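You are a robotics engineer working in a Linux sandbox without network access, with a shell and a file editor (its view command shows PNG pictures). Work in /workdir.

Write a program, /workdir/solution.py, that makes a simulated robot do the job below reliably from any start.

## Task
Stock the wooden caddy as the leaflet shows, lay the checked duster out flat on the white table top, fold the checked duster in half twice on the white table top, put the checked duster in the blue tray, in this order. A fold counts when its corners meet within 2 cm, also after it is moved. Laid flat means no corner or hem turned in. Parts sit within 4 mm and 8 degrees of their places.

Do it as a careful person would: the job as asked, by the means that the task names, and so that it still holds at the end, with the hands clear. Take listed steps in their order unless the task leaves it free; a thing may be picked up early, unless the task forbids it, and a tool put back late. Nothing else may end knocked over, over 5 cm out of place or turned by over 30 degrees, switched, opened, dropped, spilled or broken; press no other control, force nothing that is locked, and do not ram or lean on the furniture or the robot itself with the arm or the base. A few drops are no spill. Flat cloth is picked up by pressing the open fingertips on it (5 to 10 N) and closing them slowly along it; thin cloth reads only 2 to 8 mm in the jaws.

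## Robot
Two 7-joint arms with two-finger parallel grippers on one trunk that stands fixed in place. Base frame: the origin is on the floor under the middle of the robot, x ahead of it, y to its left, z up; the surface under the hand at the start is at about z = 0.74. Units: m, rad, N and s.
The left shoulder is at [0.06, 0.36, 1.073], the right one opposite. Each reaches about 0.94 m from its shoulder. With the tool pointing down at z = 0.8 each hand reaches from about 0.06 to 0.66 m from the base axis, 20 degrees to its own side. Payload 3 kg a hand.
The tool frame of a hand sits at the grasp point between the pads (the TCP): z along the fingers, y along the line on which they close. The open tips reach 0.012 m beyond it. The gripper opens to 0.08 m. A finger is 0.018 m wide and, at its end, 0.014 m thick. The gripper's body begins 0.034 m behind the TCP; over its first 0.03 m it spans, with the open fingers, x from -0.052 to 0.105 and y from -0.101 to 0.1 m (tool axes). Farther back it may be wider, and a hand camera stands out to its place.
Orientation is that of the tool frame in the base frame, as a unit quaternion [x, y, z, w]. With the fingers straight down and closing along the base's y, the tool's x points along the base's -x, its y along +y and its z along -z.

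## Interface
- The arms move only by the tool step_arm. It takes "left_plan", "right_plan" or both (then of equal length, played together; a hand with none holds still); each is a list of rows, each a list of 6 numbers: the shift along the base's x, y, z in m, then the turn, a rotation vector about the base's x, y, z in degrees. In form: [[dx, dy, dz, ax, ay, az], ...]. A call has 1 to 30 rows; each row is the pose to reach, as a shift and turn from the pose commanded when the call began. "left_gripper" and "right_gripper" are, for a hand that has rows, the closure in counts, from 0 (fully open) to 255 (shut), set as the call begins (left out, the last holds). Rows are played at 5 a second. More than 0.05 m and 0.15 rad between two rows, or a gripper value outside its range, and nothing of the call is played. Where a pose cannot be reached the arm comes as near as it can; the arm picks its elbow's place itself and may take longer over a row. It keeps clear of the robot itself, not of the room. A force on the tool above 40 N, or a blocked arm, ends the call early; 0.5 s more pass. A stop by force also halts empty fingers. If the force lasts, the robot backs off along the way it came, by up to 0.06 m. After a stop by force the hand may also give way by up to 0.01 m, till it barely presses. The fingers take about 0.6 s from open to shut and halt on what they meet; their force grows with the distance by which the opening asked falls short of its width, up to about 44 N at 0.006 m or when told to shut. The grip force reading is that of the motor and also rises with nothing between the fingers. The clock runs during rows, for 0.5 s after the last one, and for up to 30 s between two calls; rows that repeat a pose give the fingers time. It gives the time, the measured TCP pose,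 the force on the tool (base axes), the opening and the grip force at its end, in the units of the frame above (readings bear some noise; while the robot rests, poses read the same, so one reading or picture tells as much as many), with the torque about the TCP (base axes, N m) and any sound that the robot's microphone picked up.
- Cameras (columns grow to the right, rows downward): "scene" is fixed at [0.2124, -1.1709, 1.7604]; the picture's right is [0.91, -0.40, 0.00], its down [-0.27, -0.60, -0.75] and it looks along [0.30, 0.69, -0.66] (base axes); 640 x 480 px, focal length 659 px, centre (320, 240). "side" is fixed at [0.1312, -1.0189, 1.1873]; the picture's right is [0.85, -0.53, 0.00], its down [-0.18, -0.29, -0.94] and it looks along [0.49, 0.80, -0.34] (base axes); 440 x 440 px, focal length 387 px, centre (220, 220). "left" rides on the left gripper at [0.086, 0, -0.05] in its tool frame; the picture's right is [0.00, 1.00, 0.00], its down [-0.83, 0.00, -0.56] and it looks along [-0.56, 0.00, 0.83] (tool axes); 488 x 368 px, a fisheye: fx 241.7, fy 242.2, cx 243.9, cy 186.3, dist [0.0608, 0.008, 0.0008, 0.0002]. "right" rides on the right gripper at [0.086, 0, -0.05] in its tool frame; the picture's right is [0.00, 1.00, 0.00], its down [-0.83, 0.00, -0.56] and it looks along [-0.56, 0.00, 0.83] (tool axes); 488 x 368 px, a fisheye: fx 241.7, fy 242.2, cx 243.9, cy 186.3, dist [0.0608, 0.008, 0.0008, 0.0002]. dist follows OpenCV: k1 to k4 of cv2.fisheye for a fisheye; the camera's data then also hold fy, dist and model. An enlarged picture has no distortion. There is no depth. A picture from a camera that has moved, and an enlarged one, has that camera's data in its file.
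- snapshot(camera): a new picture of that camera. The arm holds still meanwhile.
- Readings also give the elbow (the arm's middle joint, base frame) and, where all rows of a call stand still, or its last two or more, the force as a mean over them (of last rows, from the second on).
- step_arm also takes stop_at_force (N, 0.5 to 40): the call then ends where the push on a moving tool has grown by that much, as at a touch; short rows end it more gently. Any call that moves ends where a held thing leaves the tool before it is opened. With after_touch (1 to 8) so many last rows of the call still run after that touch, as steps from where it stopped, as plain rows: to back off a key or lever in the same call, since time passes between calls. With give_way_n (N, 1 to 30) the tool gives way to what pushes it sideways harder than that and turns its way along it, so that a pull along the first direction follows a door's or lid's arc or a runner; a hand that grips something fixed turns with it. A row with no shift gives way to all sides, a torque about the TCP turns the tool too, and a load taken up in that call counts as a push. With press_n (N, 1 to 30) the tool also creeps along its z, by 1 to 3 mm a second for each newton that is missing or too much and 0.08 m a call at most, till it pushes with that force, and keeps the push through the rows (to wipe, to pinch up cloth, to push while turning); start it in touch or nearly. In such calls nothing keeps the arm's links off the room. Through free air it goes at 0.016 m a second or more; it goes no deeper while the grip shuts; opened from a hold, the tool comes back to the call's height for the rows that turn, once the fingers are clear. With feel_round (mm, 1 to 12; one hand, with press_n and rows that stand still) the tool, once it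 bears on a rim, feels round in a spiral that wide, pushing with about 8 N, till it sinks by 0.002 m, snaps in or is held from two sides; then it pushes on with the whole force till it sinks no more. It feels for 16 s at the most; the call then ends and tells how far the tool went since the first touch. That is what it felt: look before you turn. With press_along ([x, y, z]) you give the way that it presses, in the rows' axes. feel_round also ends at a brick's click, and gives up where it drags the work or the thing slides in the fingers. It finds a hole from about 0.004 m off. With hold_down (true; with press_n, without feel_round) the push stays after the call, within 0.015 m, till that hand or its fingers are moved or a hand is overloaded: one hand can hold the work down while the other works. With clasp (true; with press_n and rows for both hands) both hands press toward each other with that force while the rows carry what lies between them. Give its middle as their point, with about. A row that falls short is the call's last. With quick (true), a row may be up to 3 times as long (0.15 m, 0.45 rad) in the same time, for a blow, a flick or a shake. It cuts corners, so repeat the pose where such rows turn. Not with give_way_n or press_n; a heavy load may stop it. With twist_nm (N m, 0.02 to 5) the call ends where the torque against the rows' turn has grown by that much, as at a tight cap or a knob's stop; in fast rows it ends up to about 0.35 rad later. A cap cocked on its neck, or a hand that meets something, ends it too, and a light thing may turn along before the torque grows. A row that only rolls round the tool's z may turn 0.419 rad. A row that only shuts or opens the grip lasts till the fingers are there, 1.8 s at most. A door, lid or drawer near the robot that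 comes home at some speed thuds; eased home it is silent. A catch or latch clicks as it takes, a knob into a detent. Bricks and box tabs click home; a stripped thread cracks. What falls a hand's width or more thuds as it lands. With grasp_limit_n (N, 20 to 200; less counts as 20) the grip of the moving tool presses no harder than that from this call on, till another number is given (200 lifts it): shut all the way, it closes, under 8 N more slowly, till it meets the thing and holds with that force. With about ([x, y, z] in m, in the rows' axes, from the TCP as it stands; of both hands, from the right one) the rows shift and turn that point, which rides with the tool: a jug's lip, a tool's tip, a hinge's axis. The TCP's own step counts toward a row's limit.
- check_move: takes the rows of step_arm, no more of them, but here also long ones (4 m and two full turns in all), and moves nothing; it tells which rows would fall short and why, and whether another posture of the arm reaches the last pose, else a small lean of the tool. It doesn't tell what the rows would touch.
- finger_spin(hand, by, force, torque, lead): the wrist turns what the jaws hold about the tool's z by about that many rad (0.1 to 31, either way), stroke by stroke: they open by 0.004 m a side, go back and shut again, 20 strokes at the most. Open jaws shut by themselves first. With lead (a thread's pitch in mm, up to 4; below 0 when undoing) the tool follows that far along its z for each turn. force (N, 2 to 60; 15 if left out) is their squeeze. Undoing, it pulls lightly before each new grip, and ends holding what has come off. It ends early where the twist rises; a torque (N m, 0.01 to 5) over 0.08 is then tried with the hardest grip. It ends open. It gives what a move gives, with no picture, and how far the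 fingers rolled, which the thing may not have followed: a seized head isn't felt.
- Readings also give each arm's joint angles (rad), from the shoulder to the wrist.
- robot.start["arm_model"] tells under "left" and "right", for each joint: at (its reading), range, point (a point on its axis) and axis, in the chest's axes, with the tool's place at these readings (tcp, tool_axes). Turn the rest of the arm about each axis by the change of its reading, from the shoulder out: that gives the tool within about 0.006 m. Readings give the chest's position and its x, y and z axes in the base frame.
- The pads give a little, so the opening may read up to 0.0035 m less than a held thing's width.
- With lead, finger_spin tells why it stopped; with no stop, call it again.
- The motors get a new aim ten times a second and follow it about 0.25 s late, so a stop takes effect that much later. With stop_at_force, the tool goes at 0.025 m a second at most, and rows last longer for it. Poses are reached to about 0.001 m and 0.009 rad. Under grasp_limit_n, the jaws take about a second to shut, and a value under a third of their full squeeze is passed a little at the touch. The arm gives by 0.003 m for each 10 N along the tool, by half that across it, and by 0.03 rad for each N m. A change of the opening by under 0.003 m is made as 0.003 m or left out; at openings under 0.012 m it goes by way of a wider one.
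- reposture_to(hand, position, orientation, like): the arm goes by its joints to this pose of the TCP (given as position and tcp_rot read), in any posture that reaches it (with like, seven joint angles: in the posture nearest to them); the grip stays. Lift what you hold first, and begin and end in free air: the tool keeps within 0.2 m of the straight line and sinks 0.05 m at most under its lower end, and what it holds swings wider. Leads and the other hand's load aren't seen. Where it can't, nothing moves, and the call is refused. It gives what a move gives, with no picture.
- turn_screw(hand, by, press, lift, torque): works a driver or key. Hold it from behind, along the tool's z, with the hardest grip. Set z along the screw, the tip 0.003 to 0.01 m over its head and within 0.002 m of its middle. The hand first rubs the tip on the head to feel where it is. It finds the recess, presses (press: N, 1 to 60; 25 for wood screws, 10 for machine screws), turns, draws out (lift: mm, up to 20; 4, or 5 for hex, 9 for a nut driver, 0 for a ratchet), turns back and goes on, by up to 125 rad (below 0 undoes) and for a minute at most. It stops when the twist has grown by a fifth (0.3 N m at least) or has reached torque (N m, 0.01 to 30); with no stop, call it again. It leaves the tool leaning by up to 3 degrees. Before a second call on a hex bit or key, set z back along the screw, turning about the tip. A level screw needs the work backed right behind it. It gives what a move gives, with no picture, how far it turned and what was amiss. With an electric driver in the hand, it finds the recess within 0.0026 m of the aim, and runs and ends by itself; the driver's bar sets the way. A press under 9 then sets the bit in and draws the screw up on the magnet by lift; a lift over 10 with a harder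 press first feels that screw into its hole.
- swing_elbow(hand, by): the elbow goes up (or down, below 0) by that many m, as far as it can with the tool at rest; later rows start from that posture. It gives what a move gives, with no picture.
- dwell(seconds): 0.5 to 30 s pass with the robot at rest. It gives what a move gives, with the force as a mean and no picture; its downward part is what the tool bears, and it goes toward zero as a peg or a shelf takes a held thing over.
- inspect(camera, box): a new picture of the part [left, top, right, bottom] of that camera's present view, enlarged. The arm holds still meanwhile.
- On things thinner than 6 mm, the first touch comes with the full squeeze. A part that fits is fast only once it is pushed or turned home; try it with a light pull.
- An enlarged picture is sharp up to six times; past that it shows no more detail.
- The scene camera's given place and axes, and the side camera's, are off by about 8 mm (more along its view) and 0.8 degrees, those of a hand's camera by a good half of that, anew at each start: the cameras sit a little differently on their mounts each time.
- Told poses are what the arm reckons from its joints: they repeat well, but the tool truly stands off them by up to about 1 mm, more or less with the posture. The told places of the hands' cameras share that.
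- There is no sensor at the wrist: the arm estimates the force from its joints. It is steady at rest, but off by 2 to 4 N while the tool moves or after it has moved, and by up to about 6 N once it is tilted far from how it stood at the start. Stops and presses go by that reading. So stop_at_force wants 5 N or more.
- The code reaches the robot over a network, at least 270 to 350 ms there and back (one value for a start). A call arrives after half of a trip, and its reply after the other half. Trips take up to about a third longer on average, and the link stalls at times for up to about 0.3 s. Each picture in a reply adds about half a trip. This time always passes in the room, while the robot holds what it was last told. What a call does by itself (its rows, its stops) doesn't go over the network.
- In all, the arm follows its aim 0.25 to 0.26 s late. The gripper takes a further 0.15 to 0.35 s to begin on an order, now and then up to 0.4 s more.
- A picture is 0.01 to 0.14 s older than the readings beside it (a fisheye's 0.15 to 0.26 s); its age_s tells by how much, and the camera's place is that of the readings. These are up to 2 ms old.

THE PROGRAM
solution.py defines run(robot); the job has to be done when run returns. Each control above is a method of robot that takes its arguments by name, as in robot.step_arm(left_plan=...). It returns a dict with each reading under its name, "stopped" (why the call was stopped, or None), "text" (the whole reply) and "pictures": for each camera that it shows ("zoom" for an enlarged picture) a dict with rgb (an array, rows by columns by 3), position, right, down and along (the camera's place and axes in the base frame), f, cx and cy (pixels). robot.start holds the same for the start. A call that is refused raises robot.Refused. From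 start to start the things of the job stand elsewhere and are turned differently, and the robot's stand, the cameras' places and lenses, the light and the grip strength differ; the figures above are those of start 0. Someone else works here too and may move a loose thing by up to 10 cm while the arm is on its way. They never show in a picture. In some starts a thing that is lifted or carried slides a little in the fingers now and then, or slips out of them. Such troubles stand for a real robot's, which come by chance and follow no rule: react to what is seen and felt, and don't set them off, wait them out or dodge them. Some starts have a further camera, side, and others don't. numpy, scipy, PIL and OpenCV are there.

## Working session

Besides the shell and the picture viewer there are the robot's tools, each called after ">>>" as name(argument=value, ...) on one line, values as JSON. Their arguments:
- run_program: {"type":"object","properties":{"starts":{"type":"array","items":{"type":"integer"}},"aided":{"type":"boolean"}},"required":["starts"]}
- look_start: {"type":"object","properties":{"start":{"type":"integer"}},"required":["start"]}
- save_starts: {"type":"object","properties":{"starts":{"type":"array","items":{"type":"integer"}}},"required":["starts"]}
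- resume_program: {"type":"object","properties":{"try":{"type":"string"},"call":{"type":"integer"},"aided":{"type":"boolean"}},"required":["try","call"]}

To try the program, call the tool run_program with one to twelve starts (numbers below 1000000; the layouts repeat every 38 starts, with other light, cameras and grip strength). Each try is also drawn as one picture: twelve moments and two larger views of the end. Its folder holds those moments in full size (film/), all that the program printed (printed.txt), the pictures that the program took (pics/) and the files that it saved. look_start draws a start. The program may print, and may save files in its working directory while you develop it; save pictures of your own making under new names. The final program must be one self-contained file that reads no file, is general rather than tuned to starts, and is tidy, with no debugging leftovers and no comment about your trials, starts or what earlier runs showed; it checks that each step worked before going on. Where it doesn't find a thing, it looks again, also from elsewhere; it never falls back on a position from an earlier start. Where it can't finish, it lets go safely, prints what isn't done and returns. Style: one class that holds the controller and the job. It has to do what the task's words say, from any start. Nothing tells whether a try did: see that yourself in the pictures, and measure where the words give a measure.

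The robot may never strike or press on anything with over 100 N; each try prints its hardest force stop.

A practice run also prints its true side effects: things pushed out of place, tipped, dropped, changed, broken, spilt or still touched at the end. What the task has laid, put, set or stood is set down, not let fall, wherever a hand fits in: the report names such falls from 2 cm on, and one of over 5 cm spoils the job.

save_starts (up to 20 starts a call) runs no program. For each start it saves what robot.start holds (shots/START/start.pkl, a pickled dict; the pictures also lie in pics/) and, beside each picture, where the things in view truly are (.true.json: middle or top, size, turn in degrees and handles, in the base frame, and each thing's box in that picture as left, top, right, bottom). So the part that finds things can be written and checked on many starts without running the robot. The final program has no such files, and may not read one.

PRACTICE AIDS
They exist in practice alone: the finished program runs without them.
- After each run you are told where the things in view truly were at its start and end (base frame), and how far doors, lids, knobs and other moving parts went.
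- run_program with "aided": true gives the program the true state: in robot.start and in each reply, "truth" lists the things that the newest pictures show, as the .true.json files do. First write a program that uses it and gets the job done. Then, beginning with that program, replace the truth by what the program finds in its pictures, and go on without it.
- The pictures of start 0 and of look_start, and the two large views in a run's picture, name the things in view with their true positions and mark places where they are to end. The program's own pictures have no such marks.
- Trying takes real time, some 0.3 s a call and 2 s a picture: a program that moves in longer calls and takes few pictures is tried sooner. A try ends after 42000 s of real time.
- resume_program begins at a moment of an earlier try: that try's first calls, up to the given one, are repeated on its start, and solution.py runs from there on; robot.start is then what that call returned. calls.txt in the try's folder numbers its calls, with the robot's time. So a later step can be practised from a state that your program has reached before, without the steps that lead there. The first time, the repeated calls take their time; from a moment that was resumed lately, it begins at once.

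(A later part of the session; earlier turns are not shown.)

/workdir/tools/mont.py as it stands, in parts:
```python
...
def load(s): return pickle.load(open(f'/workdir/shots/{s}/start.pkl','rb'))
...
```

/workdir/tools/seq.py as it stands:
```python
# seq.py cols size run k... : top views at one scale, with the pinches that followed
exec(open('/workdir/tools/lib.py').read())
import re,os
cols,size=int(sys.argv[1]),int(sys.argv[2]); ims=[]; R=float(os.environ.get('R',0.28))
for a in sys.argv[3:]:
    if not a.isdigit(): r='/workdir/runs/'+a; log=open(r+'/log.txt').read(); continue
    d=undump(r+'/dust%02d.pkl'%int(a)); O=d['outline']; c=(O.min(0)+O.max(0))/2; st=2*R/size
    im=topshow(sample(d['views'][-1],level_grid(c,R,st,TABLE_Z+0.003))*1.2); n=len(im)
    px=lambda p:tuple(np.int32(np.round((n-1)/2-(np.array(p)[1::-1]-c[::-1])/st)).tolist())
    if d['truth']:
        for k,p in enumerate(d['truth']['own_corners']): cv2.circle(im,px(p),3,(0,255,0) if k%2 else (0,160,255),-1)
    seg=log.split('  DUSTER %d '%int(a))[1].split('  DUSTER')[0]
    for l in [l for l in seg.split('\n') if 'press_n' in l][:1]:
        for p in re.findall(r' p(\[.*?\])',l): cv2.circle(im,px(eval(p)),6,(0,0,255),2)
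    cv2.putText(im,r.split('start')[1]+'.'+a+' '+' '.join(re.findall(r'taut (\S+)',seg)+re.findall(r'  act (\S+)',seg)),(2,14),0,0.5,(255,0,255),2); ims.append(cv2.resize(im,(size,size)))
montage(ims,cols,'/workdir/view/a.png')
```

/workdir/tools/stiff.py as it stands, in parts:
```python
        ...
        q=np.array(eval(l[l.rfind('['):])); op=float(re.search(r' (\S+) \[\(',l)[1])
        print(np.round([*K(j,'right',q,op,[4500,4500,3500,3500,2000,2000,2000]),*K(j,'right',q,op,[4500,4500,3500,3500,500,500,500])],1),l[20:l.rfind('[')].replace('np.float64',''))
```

```bash
cd /workdir && cat tools/curl.py; for r in 266 270 274; do echo == $r; python3 - <<E
import pickle,numpy as np,glob
np.set_printoptions(precision=0,suppress=True,linewidth=200)
log=open('runs/112_start$r/log.txt').read()
for f in sorted(glob.glob('runs/112_start$r/dust*.pkl'))[4:27]:
    d=pickle.load(open(f,'rb')); D=np.array(d['truth']['own_corners'])*1000; k=int(f[-6:-4])
    seg=log.split('  DUSTER %d '%k)[1].split('  DUSTER')[0]
    if 'lies' in seg: print(k,d['call'],'z',D[:,2]-740,'adj',np.linalg.norm((D-np.roll(D,-1,0))[:,:2],axis=1),d['truth']['top_z'],d['truth']['lies_open'],[l for l in seg.split('\n') if 'lies' in l][0][:70], 'x',D[:,0])
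E
done
```

```text
import sys,glob,pickle,numpy as np,re
for r in sys.argv[1:]:
    out=[]
    acts={}; n=0
    for l in open(r+'/log.txt'):
        if l.startswith('  DUSTER'): n=int(l.split()[1])
        if l.startswith('  act'): acts[n]=l.split()[1][:1]
        if l.startswith('STAGE flat'): acts[n]='F'
    for f in sorted(glob.glob(r+'/dust*.pkl')):
        k=int(f[-6:-4])
        if k not in acts: continue
        d=pickle.load(open(f,'rb'))['truth']
        if d['lies_open']>0.7: out.append('%d%s%s'%(k,np.round((np.array(d['own_corners'])[:,2]-0.74)*1000).astype(int).clip(-1,99).tolist(),acts[k]))
    print(r[5:],' '.join(out).replace(', ',','))
== 266
5 294 z [-50.  12.   7. -61.] adj [276. 360. 254. 381.] 0.754 0.78 #300 650.2/1010 step  l n9 p[0.5646, -0.0948, 0.7559] f[2.4, 1.0, 2.6] x [344. 620. 635. 381.]
6 309 z [ 6. 11.  6.  3.] adj [310. 359. 315. 364.] 0.754 0.94   lies [-28.   5. -21.   8.   6.   5.] [-1.07 -1.    0.7  -0.58] x [404. 714. 729. 414.]
7 328 z [  1. -56. -94.   1.] adj [241. 393. 227. 369.] 0.755 0.76 #333 733.0/1150 step  l n9 p[0.5583, -0.0669, 0.7556] f[0.9, 2.0, 2.6] x [610. 373. 376. 602.]
8 342 z [1. 1. 1. 1.] adj [312. 411. 314. 381.] 0.754 0.99   lies [  9.   3. -14.  10.  12.   6.] [ 1.03 -0.97 -0.84  0.07] x [712. 401. 415. 729.]
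9 361 z [  1. -61. -63.   1.] adj [248. 402. 254. 380.] 0.755 0.81 #366 815.9/1299 step  l n9 p[0.5608, -0.0767, 0.7552] f[0.3, 1.0, 3.2] x [615. 368. 380. 634.]
10 375 z [1. 1. 1. 1.] adj [311. 412. 316. 383.] 0.754 0.99   lies [ 10.   5. -12.   9.  10.   6.] [ 1.03 -0.97 -0.82  0.1 ] x [711. 401. 415. 731.]
11 395 z [  1. -63. -63.   1.] adj [246. 406. 256. 381.] 0.755 0.81 #400 898.9/1437 step  l n9 p[0.5578, -0.0774, 0.7553] f[1.2, 2.5, 1.7] x [611. 366. 380. 636.]
12 409 z [1. 1. 1. 1.] adj [312. 412. 317. 383.] 0.754 0.99   lies [ 11.   5. -11.   9.  11.   5.] [ 1.03 -0.97 -0.83  0.1 ] x [712. 401. 415. 732.]
13 428 z [  1. -62. -63.   1.] adj [247. 406. 255. 381.] 0.755 0.81 #433 980.1/1571 step  l n9 p[0.5599, -0.0771, 0.7551] f[1.6, 2.2, 3.2] x [613. 367. 381. 636.]
14 442 z [1. 1. 1. 1.] adj [313. 412. 317. 382.] 0.755 0.99   lies [ 11.   5. -12.   9.  12.   5.] [ 1.03 -0.99 -0.83  0.1 ] x [712. 400. 414. 731.]
15 462 z [  1. -61. -62.   1.] adj [249. 403. 257. 381.] 0.755 0.81 #467 1061.4/1733 step  l n9 p[0.5618, -0.0787, 0.7553] f[1.8, 1.5, 2.0 x [616. 368. 380. 637.]
16 476 z [1. 1. 1. 1.] adj [312. 412. 317. 382.] 0.755 0.99   lies [ 10.   5. -11.   9.  11.   6.] [ 1.03 -0.98 -0.83  0.1 ] x [712. 401. 416. 733.]
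17 495 z [  1. -61. -63.   1.] adj [250. 406. 255. 381.] 0.755 0.81 #500 1142.7/1901 step  l n9 p[0.5605, -0.0789, 0.7552] f[0.9, 1.9, 1.8 x [615. 366. 381. 636.]
18 509 z [1. 1. 1. 1.] adj [311. 412. 316. 382.] 0.755 0.98   lies [ 11.   4. -12.   9.  12.   5.] [ 1.03 -0.97 -0.82  0.09] x [712. 402. 416. 732.]
19 528 z [  1. -62. -63.   1.] adj [249. 405. 255. 380.] 0.755 0.81 #533 1224.4/2005 step  l n9 p[0.5604, -0.0779, 0.7554] f[0.7, 1.4, 2.7 x [615. 367. 381. 636.]
20 542 z [1. 1. 1. 1.] adj [312. 413. 317. 382.] 0.754 0.99   lies [ 11.   5. -11.   9.  11.   5.] [ 1.03 -0.97 -0.81  0.11] x [713. 402. 416. 733.]
21 561 z [-71. -68.   1.   1.] adj [306. 363. 317. 356.] 0.746 0.85 #566 1310.1/2120 step  l n9 p[0.6547, -0.0719, 0.7576] f[0.8, 1.8, 2.4 x [360. 349. 712. 716.]
22 584 z [10.  3.  1.  1.] adj [313. 414. 317. 409.] 0.751 1.0   lies [ 5.  5.  7. 10. 10.  4.] [ 1.03  0.92 -0.8  -1.01] x [415. 400. 814. 824.]
23 587 z [10.  3.  1.  1.] adj [313. 414. 317. 409.] 0.751 1.0 #592 1365.9/2168 step  l n9 p[0.4508, -0.0833, 0.7548] f[2.0, 1.2, 2.3 x [415. 400. 814. 824.]
24 601 z [8. 2. 1. 1.] adj [314. 414. 315. 412.] 0.748 1.0 #606 1398.4/2200 step  l n9 p[0.408, -0.0525, 0.7546] f[1.0, 0.9, 1.9] x [372. 359. 773. 784.]
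26 640 z [2. 5. 1. 1.] adj [311.  10. 317.   4.] 0.749 0.52 #644 1477.7/2318 step  l n9 p[0.6483, -0.0259, 0.7556] f[1.2, 1.9, 2.3 x [762. 752. 745. 766.]
27 655 z [2. 5. 1. 1.] adj [311.  10. 317.   4.] 0.749 0.51 #661 1521.6/2396 step  l n9 p[0.4129, -0.0718, 0.7574] f[0.1, 1.6, 2.9 x [679. 368. 361. 677.]
== 270
5 309 z [-66.   1.   8. -60.] adj [213. 332. 257. 392.] 0.759 0.76 #313 639.5/972 step  l n9 p[0.5676, -0.0703, 0.7538] f[-0.8, 1.6, 0.9] x [417. 616. 663. 406.]
6 322 z [4. 1. 9. 1.] adj [267. 334. 311. 408.] 0.761 0.94   lies [  6.  -3. -23.   7.  40.  29.] [-1.06  0.49  0.52 -0.96] x [473. 725. 762. 451.]
7 342 z [  2.   1. -59.   1.] adj [271. 327. 264. 413.] 0.757 0.82 #347 720.2/1097 step  l n9 p[0.6113, -0.0663, 0.7538] f[-0.5, 0.8, 0.0 x [673. 414. 405. 669.]
8 356 z [ 1. 13. 13.  1.] adj [259. 341. 312. 413.] 0.757 0.95   lies [-15.  -1.  15.   6.  44.  30.] [ 0.85  0.57 -0.9  -1.  ] x [781. 531. 453. 765.]
9 375 z [  2.   9. -61.   1.] adj [269. 334. 263. 412.] 0.76 0.83 #380 797.9/1229 step  l n9 p[0.6085, -0.0525, 0.7539] f[0.5, 2.1, 0.6] x [684. 423. 401. 664.]
10 389 z [ 1. 13.  6.  1.] adj [263. 346. 315. 412.] 0.755 0.97   lies [-11.   1.  15.   7.  42.  27.] [ 0.91  0.53 -0.87 -0.99] x [780. 525. 449. 764.]
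11 408 z [  2.  -8. -61.   1.] adj [280. 346. 263. 411.] 0.754 0.82 #413 875.1/1348 step  l n9 p[0.6098, -0.0539, 0.7538] f[0.4, 2.0, 0.7] x [684. 409. 403. 666.]
12 422 z [ 1. 14.  6.  1.] adj [269. 349. 315. 412.] 0.756 0.98   lies [-10.   2.  13.   6.  40.  26.] [ 0.99  0.52 -0.87 -0.99] x [779. 517. 449. 764.]
13 441 z [  1.  10. -61.   1.] adj [281. 341. 263. 411.] 0.756 0.87 #445 952.0/1461 step  l n9 p[0.613, -0.0417, 0.7538] f[-0.3, 1.8, 0.4] x [701. 423. 404. 666.]
14 454 z [ 1. 13.  7.  1.] adj [272. 349. 314. 412.] 0.753 0.97   lies [-9.  3. 14.  3. 38. 25.] [ 1.    0.53 -0.87 -0.97] x [781. 514. 447. 761.]
15 473 z [  1.  11. -60.   1.] adj [282. 339. 263. 412.] 0.756 0.87 #477 1027.8/1593 step  l n9 p[0.6128, -0.0378, 0.7537] f[0.1, 1.1, -0. x [704. 425. 405. 666.]
16 486 z [ 1. 14.  8.  1.] adj [274. 351. 313. 412.] 0.754 0.96   lies [-8.  4. 13.  3. 38. 25.] [ 1.01  0.55 -0.87 -0.97] x [780. 511. 448. 761.]
17 505 z [  1.  11. -61.   1.] adj [281. 341. 262. 412.] 0.755 0.87 #509 1105.9/1736 step  l n9 p[0.611, -0.0386, 0.7538] f[0.5, 1.0, -0.1 x [702. 424. 404. 665.]
18 518 z [ 1. 14.  9.  1.] adj [273. 352. 314. 413.] 0.754 0.96   lies [-7.  3. 12.  4. 39. 25.] [ 0.99  0.55 -0.88 -0.96] x [779. 511. 448. 762.]
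19 537 z [  1.  10. -61.   1.] adj [282. 341. 262. 412.] 0.756 0.87 #541 1179.9/1882 step  l n9 p[0.6126, -0.0377, 0.7536] f[-0.1, 2.5, 0. x [703. 424. 405. 665.]
20 550 z [ 1. 14.  9.  1.] adj [274. 351. 313. 413.] 0.754 0.97   lies [-8.  4. 13.  3. 37. 24.] [ 1.01  0.57 -0.87 -0.97] x [781. 512. 447. 760.]
21 569 z [-66.   1.   3. -77.] adj [224. 360. 252. 404.] 0.751 0.79 #573 1257.3/1982 step  l n9 p[0.5932, -0.0415, 0.7537] f[0.3, 1.5, 1.0 x [418. 632. 652. 401.]
22 582 z [1. 1. 4. 1.] adj [278. 361. 316. 410.] 0.751 0.99   lies [10.  6. -5.  2. 40. 28.] [-1.08  0.67  0.65 -0.99] x [470. 740. 766. 450.]
23 606 z [  2. -67. -77.   1.] adj [250. 402. 244. 412.] 0.747 0.79 #611 1349.5/2109 step  l n9 p[0.5898, -0.0507, 0.7539] f[0.4, 2.0, 1.1 x [671. 421. 402. 646.]
24 620 z [ 1.  1. 11.  1.] adj [312. 409. 312. 411.] 0.754 0.99   lies [ 4.  5.  8.  2. 10.  5.] [ 1.02  0.91 -0.86 -0.98] x [782. 470. 451. 763.]
25 623 z [ 1.  1. 11.  1.] adj [312. 409. 312. 411.] 0.754 0.99 #627 1385.7/2145 step  l n9 p[0.6079, -0.0484, 0.7551] f[0.4, 1.8, 1.4 x [782. 470. 451. 763.]
26 638 z [1. 1. 6. 1.] adj [311. 410. 312. 409.] 0.75 1.0 #643 1436.8/2207 step  l n9 p[0.461, -0.0153, 0.7538] f[-0.5, 1.6, 0.0 x [824. 832. 422. 415.]
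== 274
5 299 z [  1. -61. -54.   1.] adj [258. 405. 271. 413.] 0.745 0.83 #304 600.4/830 step  l n9 p[0.6783, 0.0983, 0.7538] f[0.4, 0.0, 1.6] w x [722. 465. 469. 740.]
6 313 z [ 1.  8. 12.  1.] adj [318. 410. 311. 415.] 0.755 0.98   lies [3. 5. 8. 2. 8. 7.] [ 0.98  0.91 -0.84 -0.97] x [819. 502. 524. 835.]
7 316 z [ 1.  8. 12.  1.] adj [318. 410. 311. 415.] 0.755 0.98 #320 638.9/875 step  l n9 p[0.6752, 0.1004, 0.7564] f[1.5, 1.4, 4.9] w x [819. 502. 524. 835.]
8 332 z [ 1.  8. 12.  1.] adj [315. 406. 312. 412.] 0.754 1.0 #338 691.4/950 step  l n9 p[0.5316, 0.1076, 0.7539] f[0.4, 0.8, 2.1] w x [899. 872. 467. 488.]
10 373 z [ 1.  4. 10.  2.] adj [319.  14. 303.   9.] 0.758 0.49 #379 775.9/1081 step  l n9 p[0.697, 0.0956, 0.7571] f[1.9, 0.3, 1.7] w x [795. 777. 785. 803.]
11 389 z [ 1.  4. 10.  2.] adj [319.  16. 302.   8.] 0.758 0.49 #394 816.6/1157 step  l n9 p[0.5266, 0.0853, 0.7568] f[0.0, -0.8, 3.3] x [477. 796. 783. 481.]
13 424 z [1. 5. 1. 2.] adj [315.  18. 282.  20.] 0.758 0.5 #429 887.4/1258 step  l n9 p[0.5284, 0.0857, 0.7564] f[0.7, 0.2, 3.6]  x [480. 794. 782. 500.]
15 458 z [1. 5. 1. 2.] adj [311.  20. 280.  17.] 0.757 0.5 #464 958.8/1351 step  l n9 p[0.5288, 0.0852, 0.7564] f[0.1, 1.7, 2.0]  x [481. 791. 778. 498.]
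17 497 z [1. 5. 1. 2.] adj [306.  22. 273.  18.] 0.758 0.49   lies [-107. -103.  -91. -105.   14.    7.] [-0.81 -0.53  0.84  0.61] x [480. 785. 771. 498.]
18 514 z [1. 1. 1. 1.] adj [175.  55. 219.  21.] 0.774 0.34   lies [-103. -102. -156. -138.   36.   24.] [-0.17 -0.19 -0.23 -0.25] x [619. 627. 613. 638.]
19 534 z [1. 2. 3. 1.] adj [243.  42. 279.  19.] 0.771 0.31   lies [-256.  -99.  -11. -105.   29.   27.] [-0.21  0.63 -0.14 -0.59] x [727. 823. 861. 743.]
20 556 z [1. 1. 1. 8.] adj [181.   8. 223.  67.] 0.779 0.32   lies [-100.  -84. -115.  -95.   88.   70.] [ 0.1  -0.86 -0.27  0.32] x [652. 662. 655. 706.]
21 575 z [ 1.  2. 19.  5.] adj [202. 112. 270. 360.] 0.772 0.49   lies [-273.   -2.  -11.   20.   43.   33.] [-0.07 -0.92 -0.14  0.48] x [570. 744. 716. 828.]
22 594 z [ 2.  7.  1. 14.] adj [230. 254. 203. 350.] 0.765 0.68   lies [-88. -45. -34. -37.  17.  18.] [ 1.06 -0.33 -0.28  0.93] x [769. 539. 571. 755.]
23 616 z [ 1. 11.  5.  5.] adj [250. 268. 187. 330.] 0.769 0.7   lies [-44. -33. -99. -20.  11.  10.] [-0.94  0.06 -0.76  0.92] x [591. 840. 745. 566.]
24 636 z [-77.   1.  24. -75.] adj [243. 327. 237. 318.] 0.764 0.68 #642 1417.0/2217 step  l n9 p[0.6596, 0.0668, 0.754] f[-0.1, 0.1, 1.1] x [481. 723. 693. 458.]
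25 652 z [ 1.  1. 27. 10.] adj [317. 331. 304. 323.] 0.767 0.89   lies [-43.  14. -40.   2.   8.  11.] [-1.03 -0.62  0.66  0.89] x [519. 835. 810. 507.]
26 671 z [-63.   2.  18. -45.] adj [258. 326. 267. 319.] 0.758 0.74 #676 1498.5/2340 step  l n9 p[0.6734, 0.0806, 0.754] f[-0.4, -1.0, 2.2 x [477. 735. 723. 457.]
27 685 z [ 1.  1. 19.  8.] adj [317. 329. 305. 320.] 0.759 0.89   lies [-42.  13. -39.   3.   8.   9.] [-1.01 -0.27  0.69  0.89] x [516. 833. 815. 511.]
```

```bash
cd /workdir/tools && python3 seq.py 4 400 112_start270 6 10 14 16 20 22 112_start266 8 18
```

```text
(no output)
```

View /workdir/view/a.png

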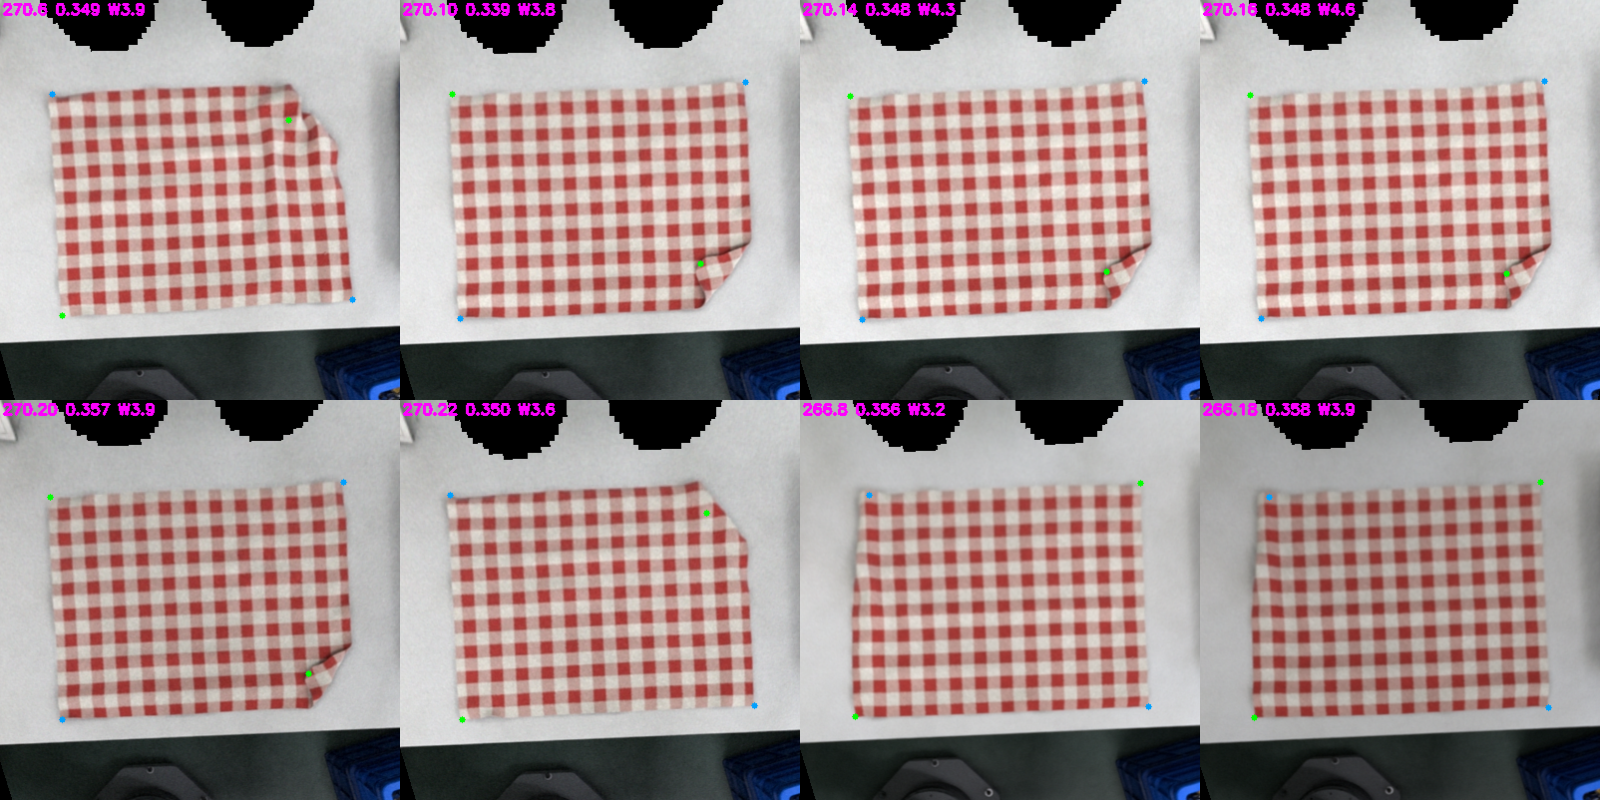

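```bash
cd /workdir && cat tools/stw.py; python3 tools/stw.py 88 s; grep -n "reddish" src/*.py | cut -c1-150
```

```text
import sys,re,ast,glob,numpy as np
kind=sys.argv[2]
for f in sorted(glob.glob('runs/*/log.txt')):
    if int(f[5:8])<int(sys.argv[1]): continue
    L=open(f).read().split('\n'); k=None
    for l in L:
        if l.startswith('  P start'):
            S=np.array(ast.literal_eval(re.search(r'\[\[.*?\]\]',l).group())); m=S[:,0].max(); k='1' if m>360 else '2' if m>250 else 's'; n=4 if k=='s' else 2
        if k!=kind: continue
        if l.startswith('  P shut'):
            T=np.array(ast.literal_eval(re.search(r'\[\[.*?\]\]',l).group()))[:n]; o=np.argsort(T[:,2])
            print('\n'+f[5:17].replace('start',''),'x',S[o,0],'y',S[o,1],'z',S[o,2],'-> z',T[o,2],*re.findall(r'w([\d.]+)',l),l.split()[-1],'MISS' if T[:,2].min()<7 else '',end=' ')
        if l.startswith('  P hang') or l.startswith('  P apex'): print('|',*re.findall(r'w([\d.]+)',l),end='')
print()

097_148 x [144 150 145 139] y [ 5  2 -4 -3] z [ 1  2  6 16] -> z [ 1  2  6 16] 3.8 5.2 0 MISS | 3.7 3.9
101_195 x [ -4  -7  -6 -11] y [-2 -3  8 -2] z [ 1  3 11  9] -> z [19 30 34 36] 5.1 5.5 0  | 4.3 4.3
101_201 x [-2 -6 -9 -6] y [ 0 -5  1  3] z [1 2 3 6] -> z [15 24 31 32] 5.2 6.7 23  | 4.3 4.3
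101_226 x [ -7  -1  -9 -13] y [-1 -4  3  2] z [1 6 2 3] -> z [18 25 28 34] 5.3 4.2 0  | 4.1 4.1
107_232 x [ -7  -9  -3 -14] y [-3 -2 -3  8] z [2 5 8 2] -> z [19 28 28 30] 6.0 5.3 0  | 4.3 4.3
107_235 x [  2  -1  -3 -13] y [-6 -7  6  6] z [1 3 6 3] -> z [ 5 21 32 36] 4.8 3.4 0 MISS | 4.0 3.2
107_240 x [ -8 -10  -6 -11] y [ 2  0 -2  0] z [ 0  2 10  3] -> z [20 27 31 32] 5.0 5.3 0  | 4.1 4.1
107_242 x [ -4  -5  -4 -11] y [-1  0  3 -3] z [1 2 8 7] -> z [ 1 18 26 28] 3.8 4.2 0 MISS | 2.9 3.5
107_243 x [ -8  -9  -5 -13] y [ 1 -1  0  1] z [ 1  2 14  9] -> z [18 26 34 37] 5.0 6.3 2  | 4.0 4.0
107_245 x [  4   4  -7 -12] y [-2 -3  5  0] z [ 1  4 12 -1] -> z [ 5  8 29 31] 4.0 2.8 0 MISS 
107_245 x [ -2  -2 -12 -16] y [-2 -2  4  0] z [ 3  5 13  8] -> z [17 24 39 40] 4.0 4.7 0  | 4.0 4.0
107_249 x [  4  12 -11  10] y [-4  4 -2  3] z [ 1  2 21 30] -> z [ 1  2 34 35] 2.6 3.0 0 MISS 
107_249 x [ 15   3 -14  -4] y [ 9 -4 -4  0] z [ 2  1  6 24] -> z [ 1  1 29 32] 2.6 2.6 0 MISS 
107_249 x [  0  13 -16  -8] y [-4  9 -4 -1] z [ 1  2  9 23] -> z [ 1  2 34 36] 7.6 3.0 0 MISS 
107_249 x [  6  -6   3 -12] y [15 -1 -7 -7] z [ 2  1 17  0] -> z [12 20 28 37] 3.0 5.3 0  
107_249 x [  7  -4   1 -15] y [17 -2 -9 -6] z [ 2  1 16  3] -> z [14 19 31 39] 4.0 5.9 0  | 4.0 4.3
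107_250 x [ -3  -5  -6 -11] y [-2 -1  5 -2] z [1 3 7 4] -> z [19 25 35 36] 4.3 5.2 0  | 4.0 4.2
107_255 x [ -9   2  -7 -11] y [ 5 -1 -1 -3] z [0 9 0 3] -> z [22 27 29 34] 5.2 6.7 0  | 4.3 4.3
112_191 x [-12  -5 -11 -13] y [ 2  0 -1  0] z [0 9 7 5] -> z [30 37 38 39] 4.2 4.2 0  | 4.2 4.2
112_241 x [-12 -11 -13  -8] y [-5  3  2  0] z [0 2 3 7] -> z [36 41 47 48] 3.0 4.2 0  
112_241 x [-13 -14 -16 -15] y [-7  4  2  1] z [-3 -1  0  6] -> z [40 43 48 60] 4.2 4.6 0  | 4.2 4.6
112_266 x [-11  -8 -14  -5] y [-1 -2  4  0] z [0 2 1 5] -> z [ 1 31 32 33] 4.1 3.7 0 MISS | 4.1 3.7
112_268 x [-11   2 -10 -11] y [  9   2 -11   0] z [ 1 12 -2 20] -> z [29 33 39 46] 3.8 3.5 16  
112_268 x [-14  -1 -14 -14] y [ 8  1 -9  0] z [-2 11 -3 14] -> z [35 36 43 48] 4.2 3.8 16  | 4.2 3.8
112_269 x [-11  -5 -11 -13] y [ 1 -1 -2  1] z [1 8 3 3] -> z [32 40 41 42] 4.1 4.4 0  | 4.1 4.3
112_270 x [ -6 -14   0 -14] y [ 2 -1 -2  1] z [-12   1  10   3] -> z [20 46 48 54] 3.9 5.9 0  | 3.9 5.5
112_271 x [-15 -17 -14 -11] y [ 1 -2  1  0] z [-2  6  7  9] -> z [32 37 38 39] 4.1 4.1 0  | 4.1 4.1
112_272 x [-13  -4  -3 -15] y [-1 -7  5  3] z [1 3 8 2] -> z [31 36 39 42] 4.3 4.3 0  | 4.3 4.3
112_273 x [ -6 -10  -8 -14] y [-8 -6  5  9] z [-2  4  8  7] -> z [23 31 33 39] 4.2 4.2 0  | 4.2 4.2
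src/b_geometry.py:233:def reddish(image):
src/e_parts.py:62:        """Find the crumpled duster, as the largest patch of reddish checks, and keep it as an obstacle."""
src/e_parts.py:66:            vote = sample(view, spots, reddish(view["image"]) * ~self.on_leaflet(view))
```

```bash
cd /workdir && grep -n -A22 "DUSTER 2 " runs/112_start252/log.txt | cut -c1-230; python3 - <<'E'
import pickle
d=pickle.load(open('/workdir/runs/112_start252/dust02.pkl','rb')); print(d['state']['table'],d['call'])
E
grep -n -B12 -A8 "Trouble with the duster" runs/112_start271/log.txt | cut -c1-230; grep -n -B3 -A3 REFUSED runs/112_start271/log.txt | cut -c1-260 | head -40; grep -h "weave" runs/1[01]*/log.txt | sed 's/np.float64//g' | cut -c1-70 | tr '\n' ' ' | sed 's/\(0\.[0-9][0-9]\)[0-9]*/\1/g; s/\(1\.[0-9][0-9]\)[0-9]*/\1/g; s/weave//g; s/[()]//g; s/  */ /g'
```

```text
277:  DUSTER 2 [[0.509, -0.015], [0.56, -0.087], [0.522, -0.415], [0.432, -0.251]] adj [ 88. 330. 187. 249.] 0.78 0.36
278-  lies [ -69. -134.  -15. -128.   38.   28.] [ 0.17 -0.07  0.19  0.22]
279-  holds 1.07 1.31
280-  lay 1.82 left right [ 0.7392 -0.1639 -0.1828] in inf 0.3
281-  act H1.3 [ 0.7392 -0.1639 -0.1828]
282-#223 456.0/575 repo  l n0 p[0.5017, -0.0447, 0.8409] f[0.7, -2.0, 0.5] w0.065 dq 0.02 
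283-#224 458.6/576 repo  r n0 p[0.4986, -0.4144, 0.8413] f[-0.8, -0.3, 0.0] w0.0419 dq 0.05 
284-#225 461.4/579 step  l n6 p[0.502, -0.0449, 0.761] f[1.1, 0.1, 1.4] w0.041 r n6 p[0.4989, -0.4144, 0.761] f[-0.2, -0.5, 0.3] w0.0419  
285-#226 463.9/584 step  l n9 p[0.5022, -0.0451, 0.7552] f[-0.7, -0.5, 1.0] w0.041  stop_at_force stopped in row 8 (left hand): the force on the tool changed by as much as was asked; the commanded pose now lies on the row's line, 
286-#227 466.4/590 step  r n9 p[0.4994, -0.4144, 0.7545] f[-0.1, -0.4, -0.1] w0.0419  stop_at_force stopped in row 8 (right hand): the force on the tool changed by as much as was asked; the commanded pose now lies on the row's lin
287-#228 467.9/593 step  l n3 p[0.5014, -0.0449, 0.7547] f[-0.4, 0.0, 2.0] w0.041 r n3 p[0.4986, -0.4142, 0.7542] f[-0.4, -0.8, 2.9] w0.0419  
288-#229 473.8/612 step  l n1 p[0.5014, -0.0452, 0.7552] f[0.1, 0.8, 4.0] w0.0083 r n1 p[0.499, -0.4144, 0.7547] f[0.3, 1.3, 5.4] w0.0051  stop_at_force 
289-#230 475.3/616 step  l n3 p[0.5008, -0.0443, 0.7621] f[0.4, 0.3, -1.7] w0.0042 r n3 p[0.4983, -0.4141, 0.761] f[0.6, 0.1, -0.5] w0.0045  
290-#231 480.0/631 step  l n19 p[0.3039, 0.1052, 1.0316] f[-0.2, 0.2, 0.7] w0.0042 r n19 p[0.236, -0.2592, 1.0367] f[-0.3, -0.5, -0.4] w0.0045  
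291-#232 483.0/639 step  l n12 p[0.3114, 0.1455, 1.0318] f[0.6, -4.0, -0.3] w0.0026 r n12 p[0.229, -0.3, 1.0369] f[-0.5, 1.1, -1.1] w0.0045  stop_at_force stopped in row 10 (right hand): the force on the tool changed by as much as
292-#233 484.1/644 step  l n1 p[0.3102, 0.1394, 1.0318] f[-0.8, -0.6, -0.9] w0.0026 r n1 p[0.2291, -0.2941, 1.0366] f[-0.1, -1.2, -1.1] w0.0045  
293-  taut 0.441
294-#234 485.6/649 step  l n28 p[0.3079, 0.1267, 0.9596] f[-0.3, -1.9, -0.2] w0.0026 r n28 p[0.2276, -0.3042, 0.986] f[-1.0, -0.4, -0.3] w0.0045  
295-Trouble in laying the duster out: a pose was out of reach
296-#235 487.1/654 step  l n19 p[0.3079, 0.1268, 0.9691] f[0.8, -1.5, 0.3] w0.0026 r n19 p[0.2278, -0.3045, 0.9859] f[-0.7, 0.0, -0.4] w0.0045  
297-#236 488.7/660 step  l n1 p[0.3078, 0.1269, 0.9692] f[1.0, -0.7, 0.6] w0.0416  
298-#237 490.3/665 step  l n4 p[0.3082, 0.1268, 1.0489] f[0.8, -0.7, 0.1] w0.0416  
299-  MOVED checked duster [0.237, -0.232, 0.791] [0.233, -0.196, 0.02] None None tilt None
[ 0.66130112 -0.16987153 -0.18283521] 222
556-#432 916.2/1305 insp right  
557-  DUSTER 12 [[0.367, -0.182], [0.329, 0.129], [0.738, 0.179], [0.774, -0.131]] adj [313. 412. 312. 410.] 0.748 0.99
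558-  edge 0.0004184721788658771 -6.951750600742157e-05 1.0
559-  excess [6.9124 2.9994 4.7881 2.9651]
560-  overhangs [7.2313 8.9719]
561-#433 920.7/1308 repo  l n0 p[0.3793, 0.0865, 0.8427] f[1.3, -0.2, 0.1] w0.0796 dq 0.02 
562-#434 923.8/1309 repo  r n0 p[0.4068, -0.1268, 1.0029] f[-1.3, -0.2, 0.9] w0.0799 dq 0.04 
563-#435 925.5/1310 repo  r n0 p[0.4065, -0.1266, 0.8425] f[-1.5, -0.4, 1.0] w0.0799 dq 0.05 
564-#436 927.5/1312 step  l n6 p[0.3801, 0.0861, 0.7631] f[-0.9, 0.6, 1.2] w0.0796 r n6 p[0.4066, -0.1262, 0.7624] f[-1.8, -0.5, 0.3] w0.0799  
565-#437 930.1/1316 step  l n9 p[0.3798, 0.0861, 0.7538] f[-0.1, 0.6, 1.9] w0.0796  stop_at_force stopped in row 9 (left hand): the force on the tool changed by as much as was asked; the commanded pose now lies on the row's line, 
566-#438 932.7/1321 step  r n9 p[0.4065, -0.126, 0.7536] f[-1.8, -0.5, 1.3] w0.0799  stop_at_force stopped in row 9 (right hand): the force on the tool changed by as much as was asked; the commanded pose now lies on the row's line
567-#439 935.2/1326 step  l n3 p[0.3797, 0.0862, 0.7537] f[-1.0, 1.2, 1.2] w0.0796 r n3 p[0.4061, -0.1258, 0.7541] f[-1.1, 0.2, 1.1] w0.0799  stopped in row 3 (right hand): the force on the tool passed its limit at 62 N (the readi
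568:Trouble with the duster: stopped in row 3 (right hand): the force on the tool passed its limit at 62 N (the readings are from after the stop); the commanded pose is now the measured one
569-#440 937.2/1331 step  l n1 p[0.3793, 0.0861, 0.7537] f[-1.5, 0.4, 2.5] w0.0416  
570-#441 938.8/1334 step  l n4 p[0.3803, 0.0866, 0.8335] f[-0.2, -0.2, -0.9] w0.0416  
571-#442 941.3/1339 step  r n1 p[0.4065, -0.1258, 0.7536] f[-1.5, 0.4, 3.6] w0.0416  
572-#443 943.6/1341 step  r n4 p[0.4071, -0.1258, 0.8346] f[-0.7, -0.2, -0.8] w0.0418  
573-#444 946.6/1343 repo  r n0 p[0.3325, -0.5457, 1.0395] f[-1.4, -0.1, -0.2] w0.0418 dq 0.01 
574-#445 949.6/1345 repo  l n0 p[0.5502, -0.0007, 1.1425] f[-1.8, 1.4, -1.5] w0.0416 dq 0.04 
575-#446 949.6/1345 snap left  
576-#447 949.6/1346 insp left  
218-#177 319.7/389 snap left  
219-#178 319.7/389 insp left  
220-#179 325.1/392 repo  l n0 p[0.0954, 0.146, 0.9641] f[-1.7, -0.7, 1.3] w0.0648 dq 0.02 
221:Trouble REFUSED reposture_to was refused: it found no way there; nothing moved left [ 2.821 -0.653  0.171  2.779  0.154  2.209 -3.165]
222-#180 327.0/394 step  l n4 p[0.1493, 0.2045, 0.9844] f[-1.0, -0.8, -0.8] w0.0648 r n4 p[0.3323, -0.547, 1.0596] f[-1.2, -0.7, -1.2] w0.0799  
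223-#181 328.4/394 repo  l n0 p[0.1494, 0.2037, 1.0543] f[-0.8, 0.1, -1.3] w0.0648 dq 0.01 
224-#182 332.2/397 repo  l n0 p[-0.0302, 0.3787, 1.0116] f[1.0, -1.1, 2.7] w0.0648 dq 0.04 
225-#183 332.2/398 snap left  
226-#184 332.2/398 insp left  
227-#185 334.3/399 repo  r n0 p[0.3322, -0.5463, 1.0402] f[-1.0, -0.2, 0.8] w0.0799 dq 0.02 
228:Trouble REFUSED reposture_to was refused: it found no way there; nothing moved left [ 2.792 -0.659  0.202  2.78   0.156  2.21  -3.179]
229-#186 335.9/400 step  l n4 p[-0.0121, 0.3817, 1.0157] f[0.7, -0.6, 2.3] w0.0648 r n4 p[0.3322, -0.5463, 1.0463] f[0.4, -1.4, -0.8] w0.0799  
230-#187 339.4/403 repo  l n0 p[0.0895, 0.1505, 1.0663] f[-2.1, -1.2, -0.6] w0.0648 dq 0.00 
231-#188 342.9/405 repo  l n0 p[0.3758, 0.458, 1.2001] f[-0.3, -0.6, 1.4] w0.0648 dq 0.01 
--
242-#197 359.1/418 snap left  
243-#198 359.1/418 insp left  
244-#199 363.9/421 repo  l n0 p[0.1606, 0.1916, 0.9554] f[0.0, 0.3, -1.8] w0.0648 dq 0.02 
245:Trouble REFUSED reposture_to was refused: it found no way there; nothing moved left [ 2.35  -0.656 -0.016  2.792 -0.217  2.185 -3.253]
246-#200 365.9/422 step  l n4 p[0.2106, 0.2541, 0.976] f[-2.1, -1.2, 0.2] w0.0648 r n4 p[0.3325, -0.5456, 1.06] f[-2.4, -0.4, -1.0] w0.0799  
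247:Trouble REFUSED reposture_to was refused: it found no way there; nothing moved left [ 2.35  -0.656 -0.016  2.792 -0.217  2.185 -3.253]
248-#201 368.6/424 step  l n4 p[0.2608, 0.3164, 0.9958] f[-2.2, -0.3, -0.9] w0.0648 r n4 p[0.3324, -0.5467, 1.0794] f[-1.2, -0.5, -0.9] w0.0799  
249:Trouble REFUSED reposture_to was refused: it found no way there; nothing moved left [ 2.809 -0.725 -0.476  2.774 -0.239  2.252 -2.956]
250-#202 370.5/425 step  l n4 p[0.3107, 0.3785, 1.015] f[-2.0, -1.3, -0.5] w0.0648 r n4 p[0.3321, -0.5466, 1.0999] f[-1.3, 0.3, -2.0] w0.0799  
251-#203 372.0/426 repo  l n0 p[0.3111, 0.3783, 1.0851] f[-0.8, -0.1, -2.4] w0.0648 dq 0.01 
252-#204 375.7/429 repo  l n0 p[0.0347, 0.2649, 1.0111] f[0.9, -1.6, 3.3] w0.0648 dq 0.01 
 [0.98, 0.96] [0.91, 0.93] [0.98, 0.94] [0.80, 0.74] [0.93, 0.94] [0.91, 0.95] [0.97, 0.90] [0.94, 0.82] [0.98, 0.93] [0.99, 0.89] [0.92, 0.93] [0.92, 0.88] [0.98, 0.94] [1.01, 0.94] [0.95, 0.90] [0.97, 0.94] [1.01, 0.93] [0.95, 0.94] [0.95, 0.94] [0.95, 0.91] [0.95, 0.81] [0.92, 0.77] [0.96, 0.92] [0.99, 0.94] [0.97, 0.86] [0.94, 0.76] [0.93, 0.93] [0.93, 0.92] [0.97, 0.93] [0.96, 0.93] [0.95, 0.94] [0.92, 0.78] [0.94, 0.92] [0.92, 0.90] [0.93, 0.93] [0.93, 0.92] [0.94, 0.92] [0.96, 0.93] [0.94, 0.94] [0.93, 0.93] [0.87, 0.86] [0.94, 0.79] [0.92, 0.82] [0.94, 0.94] 
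```

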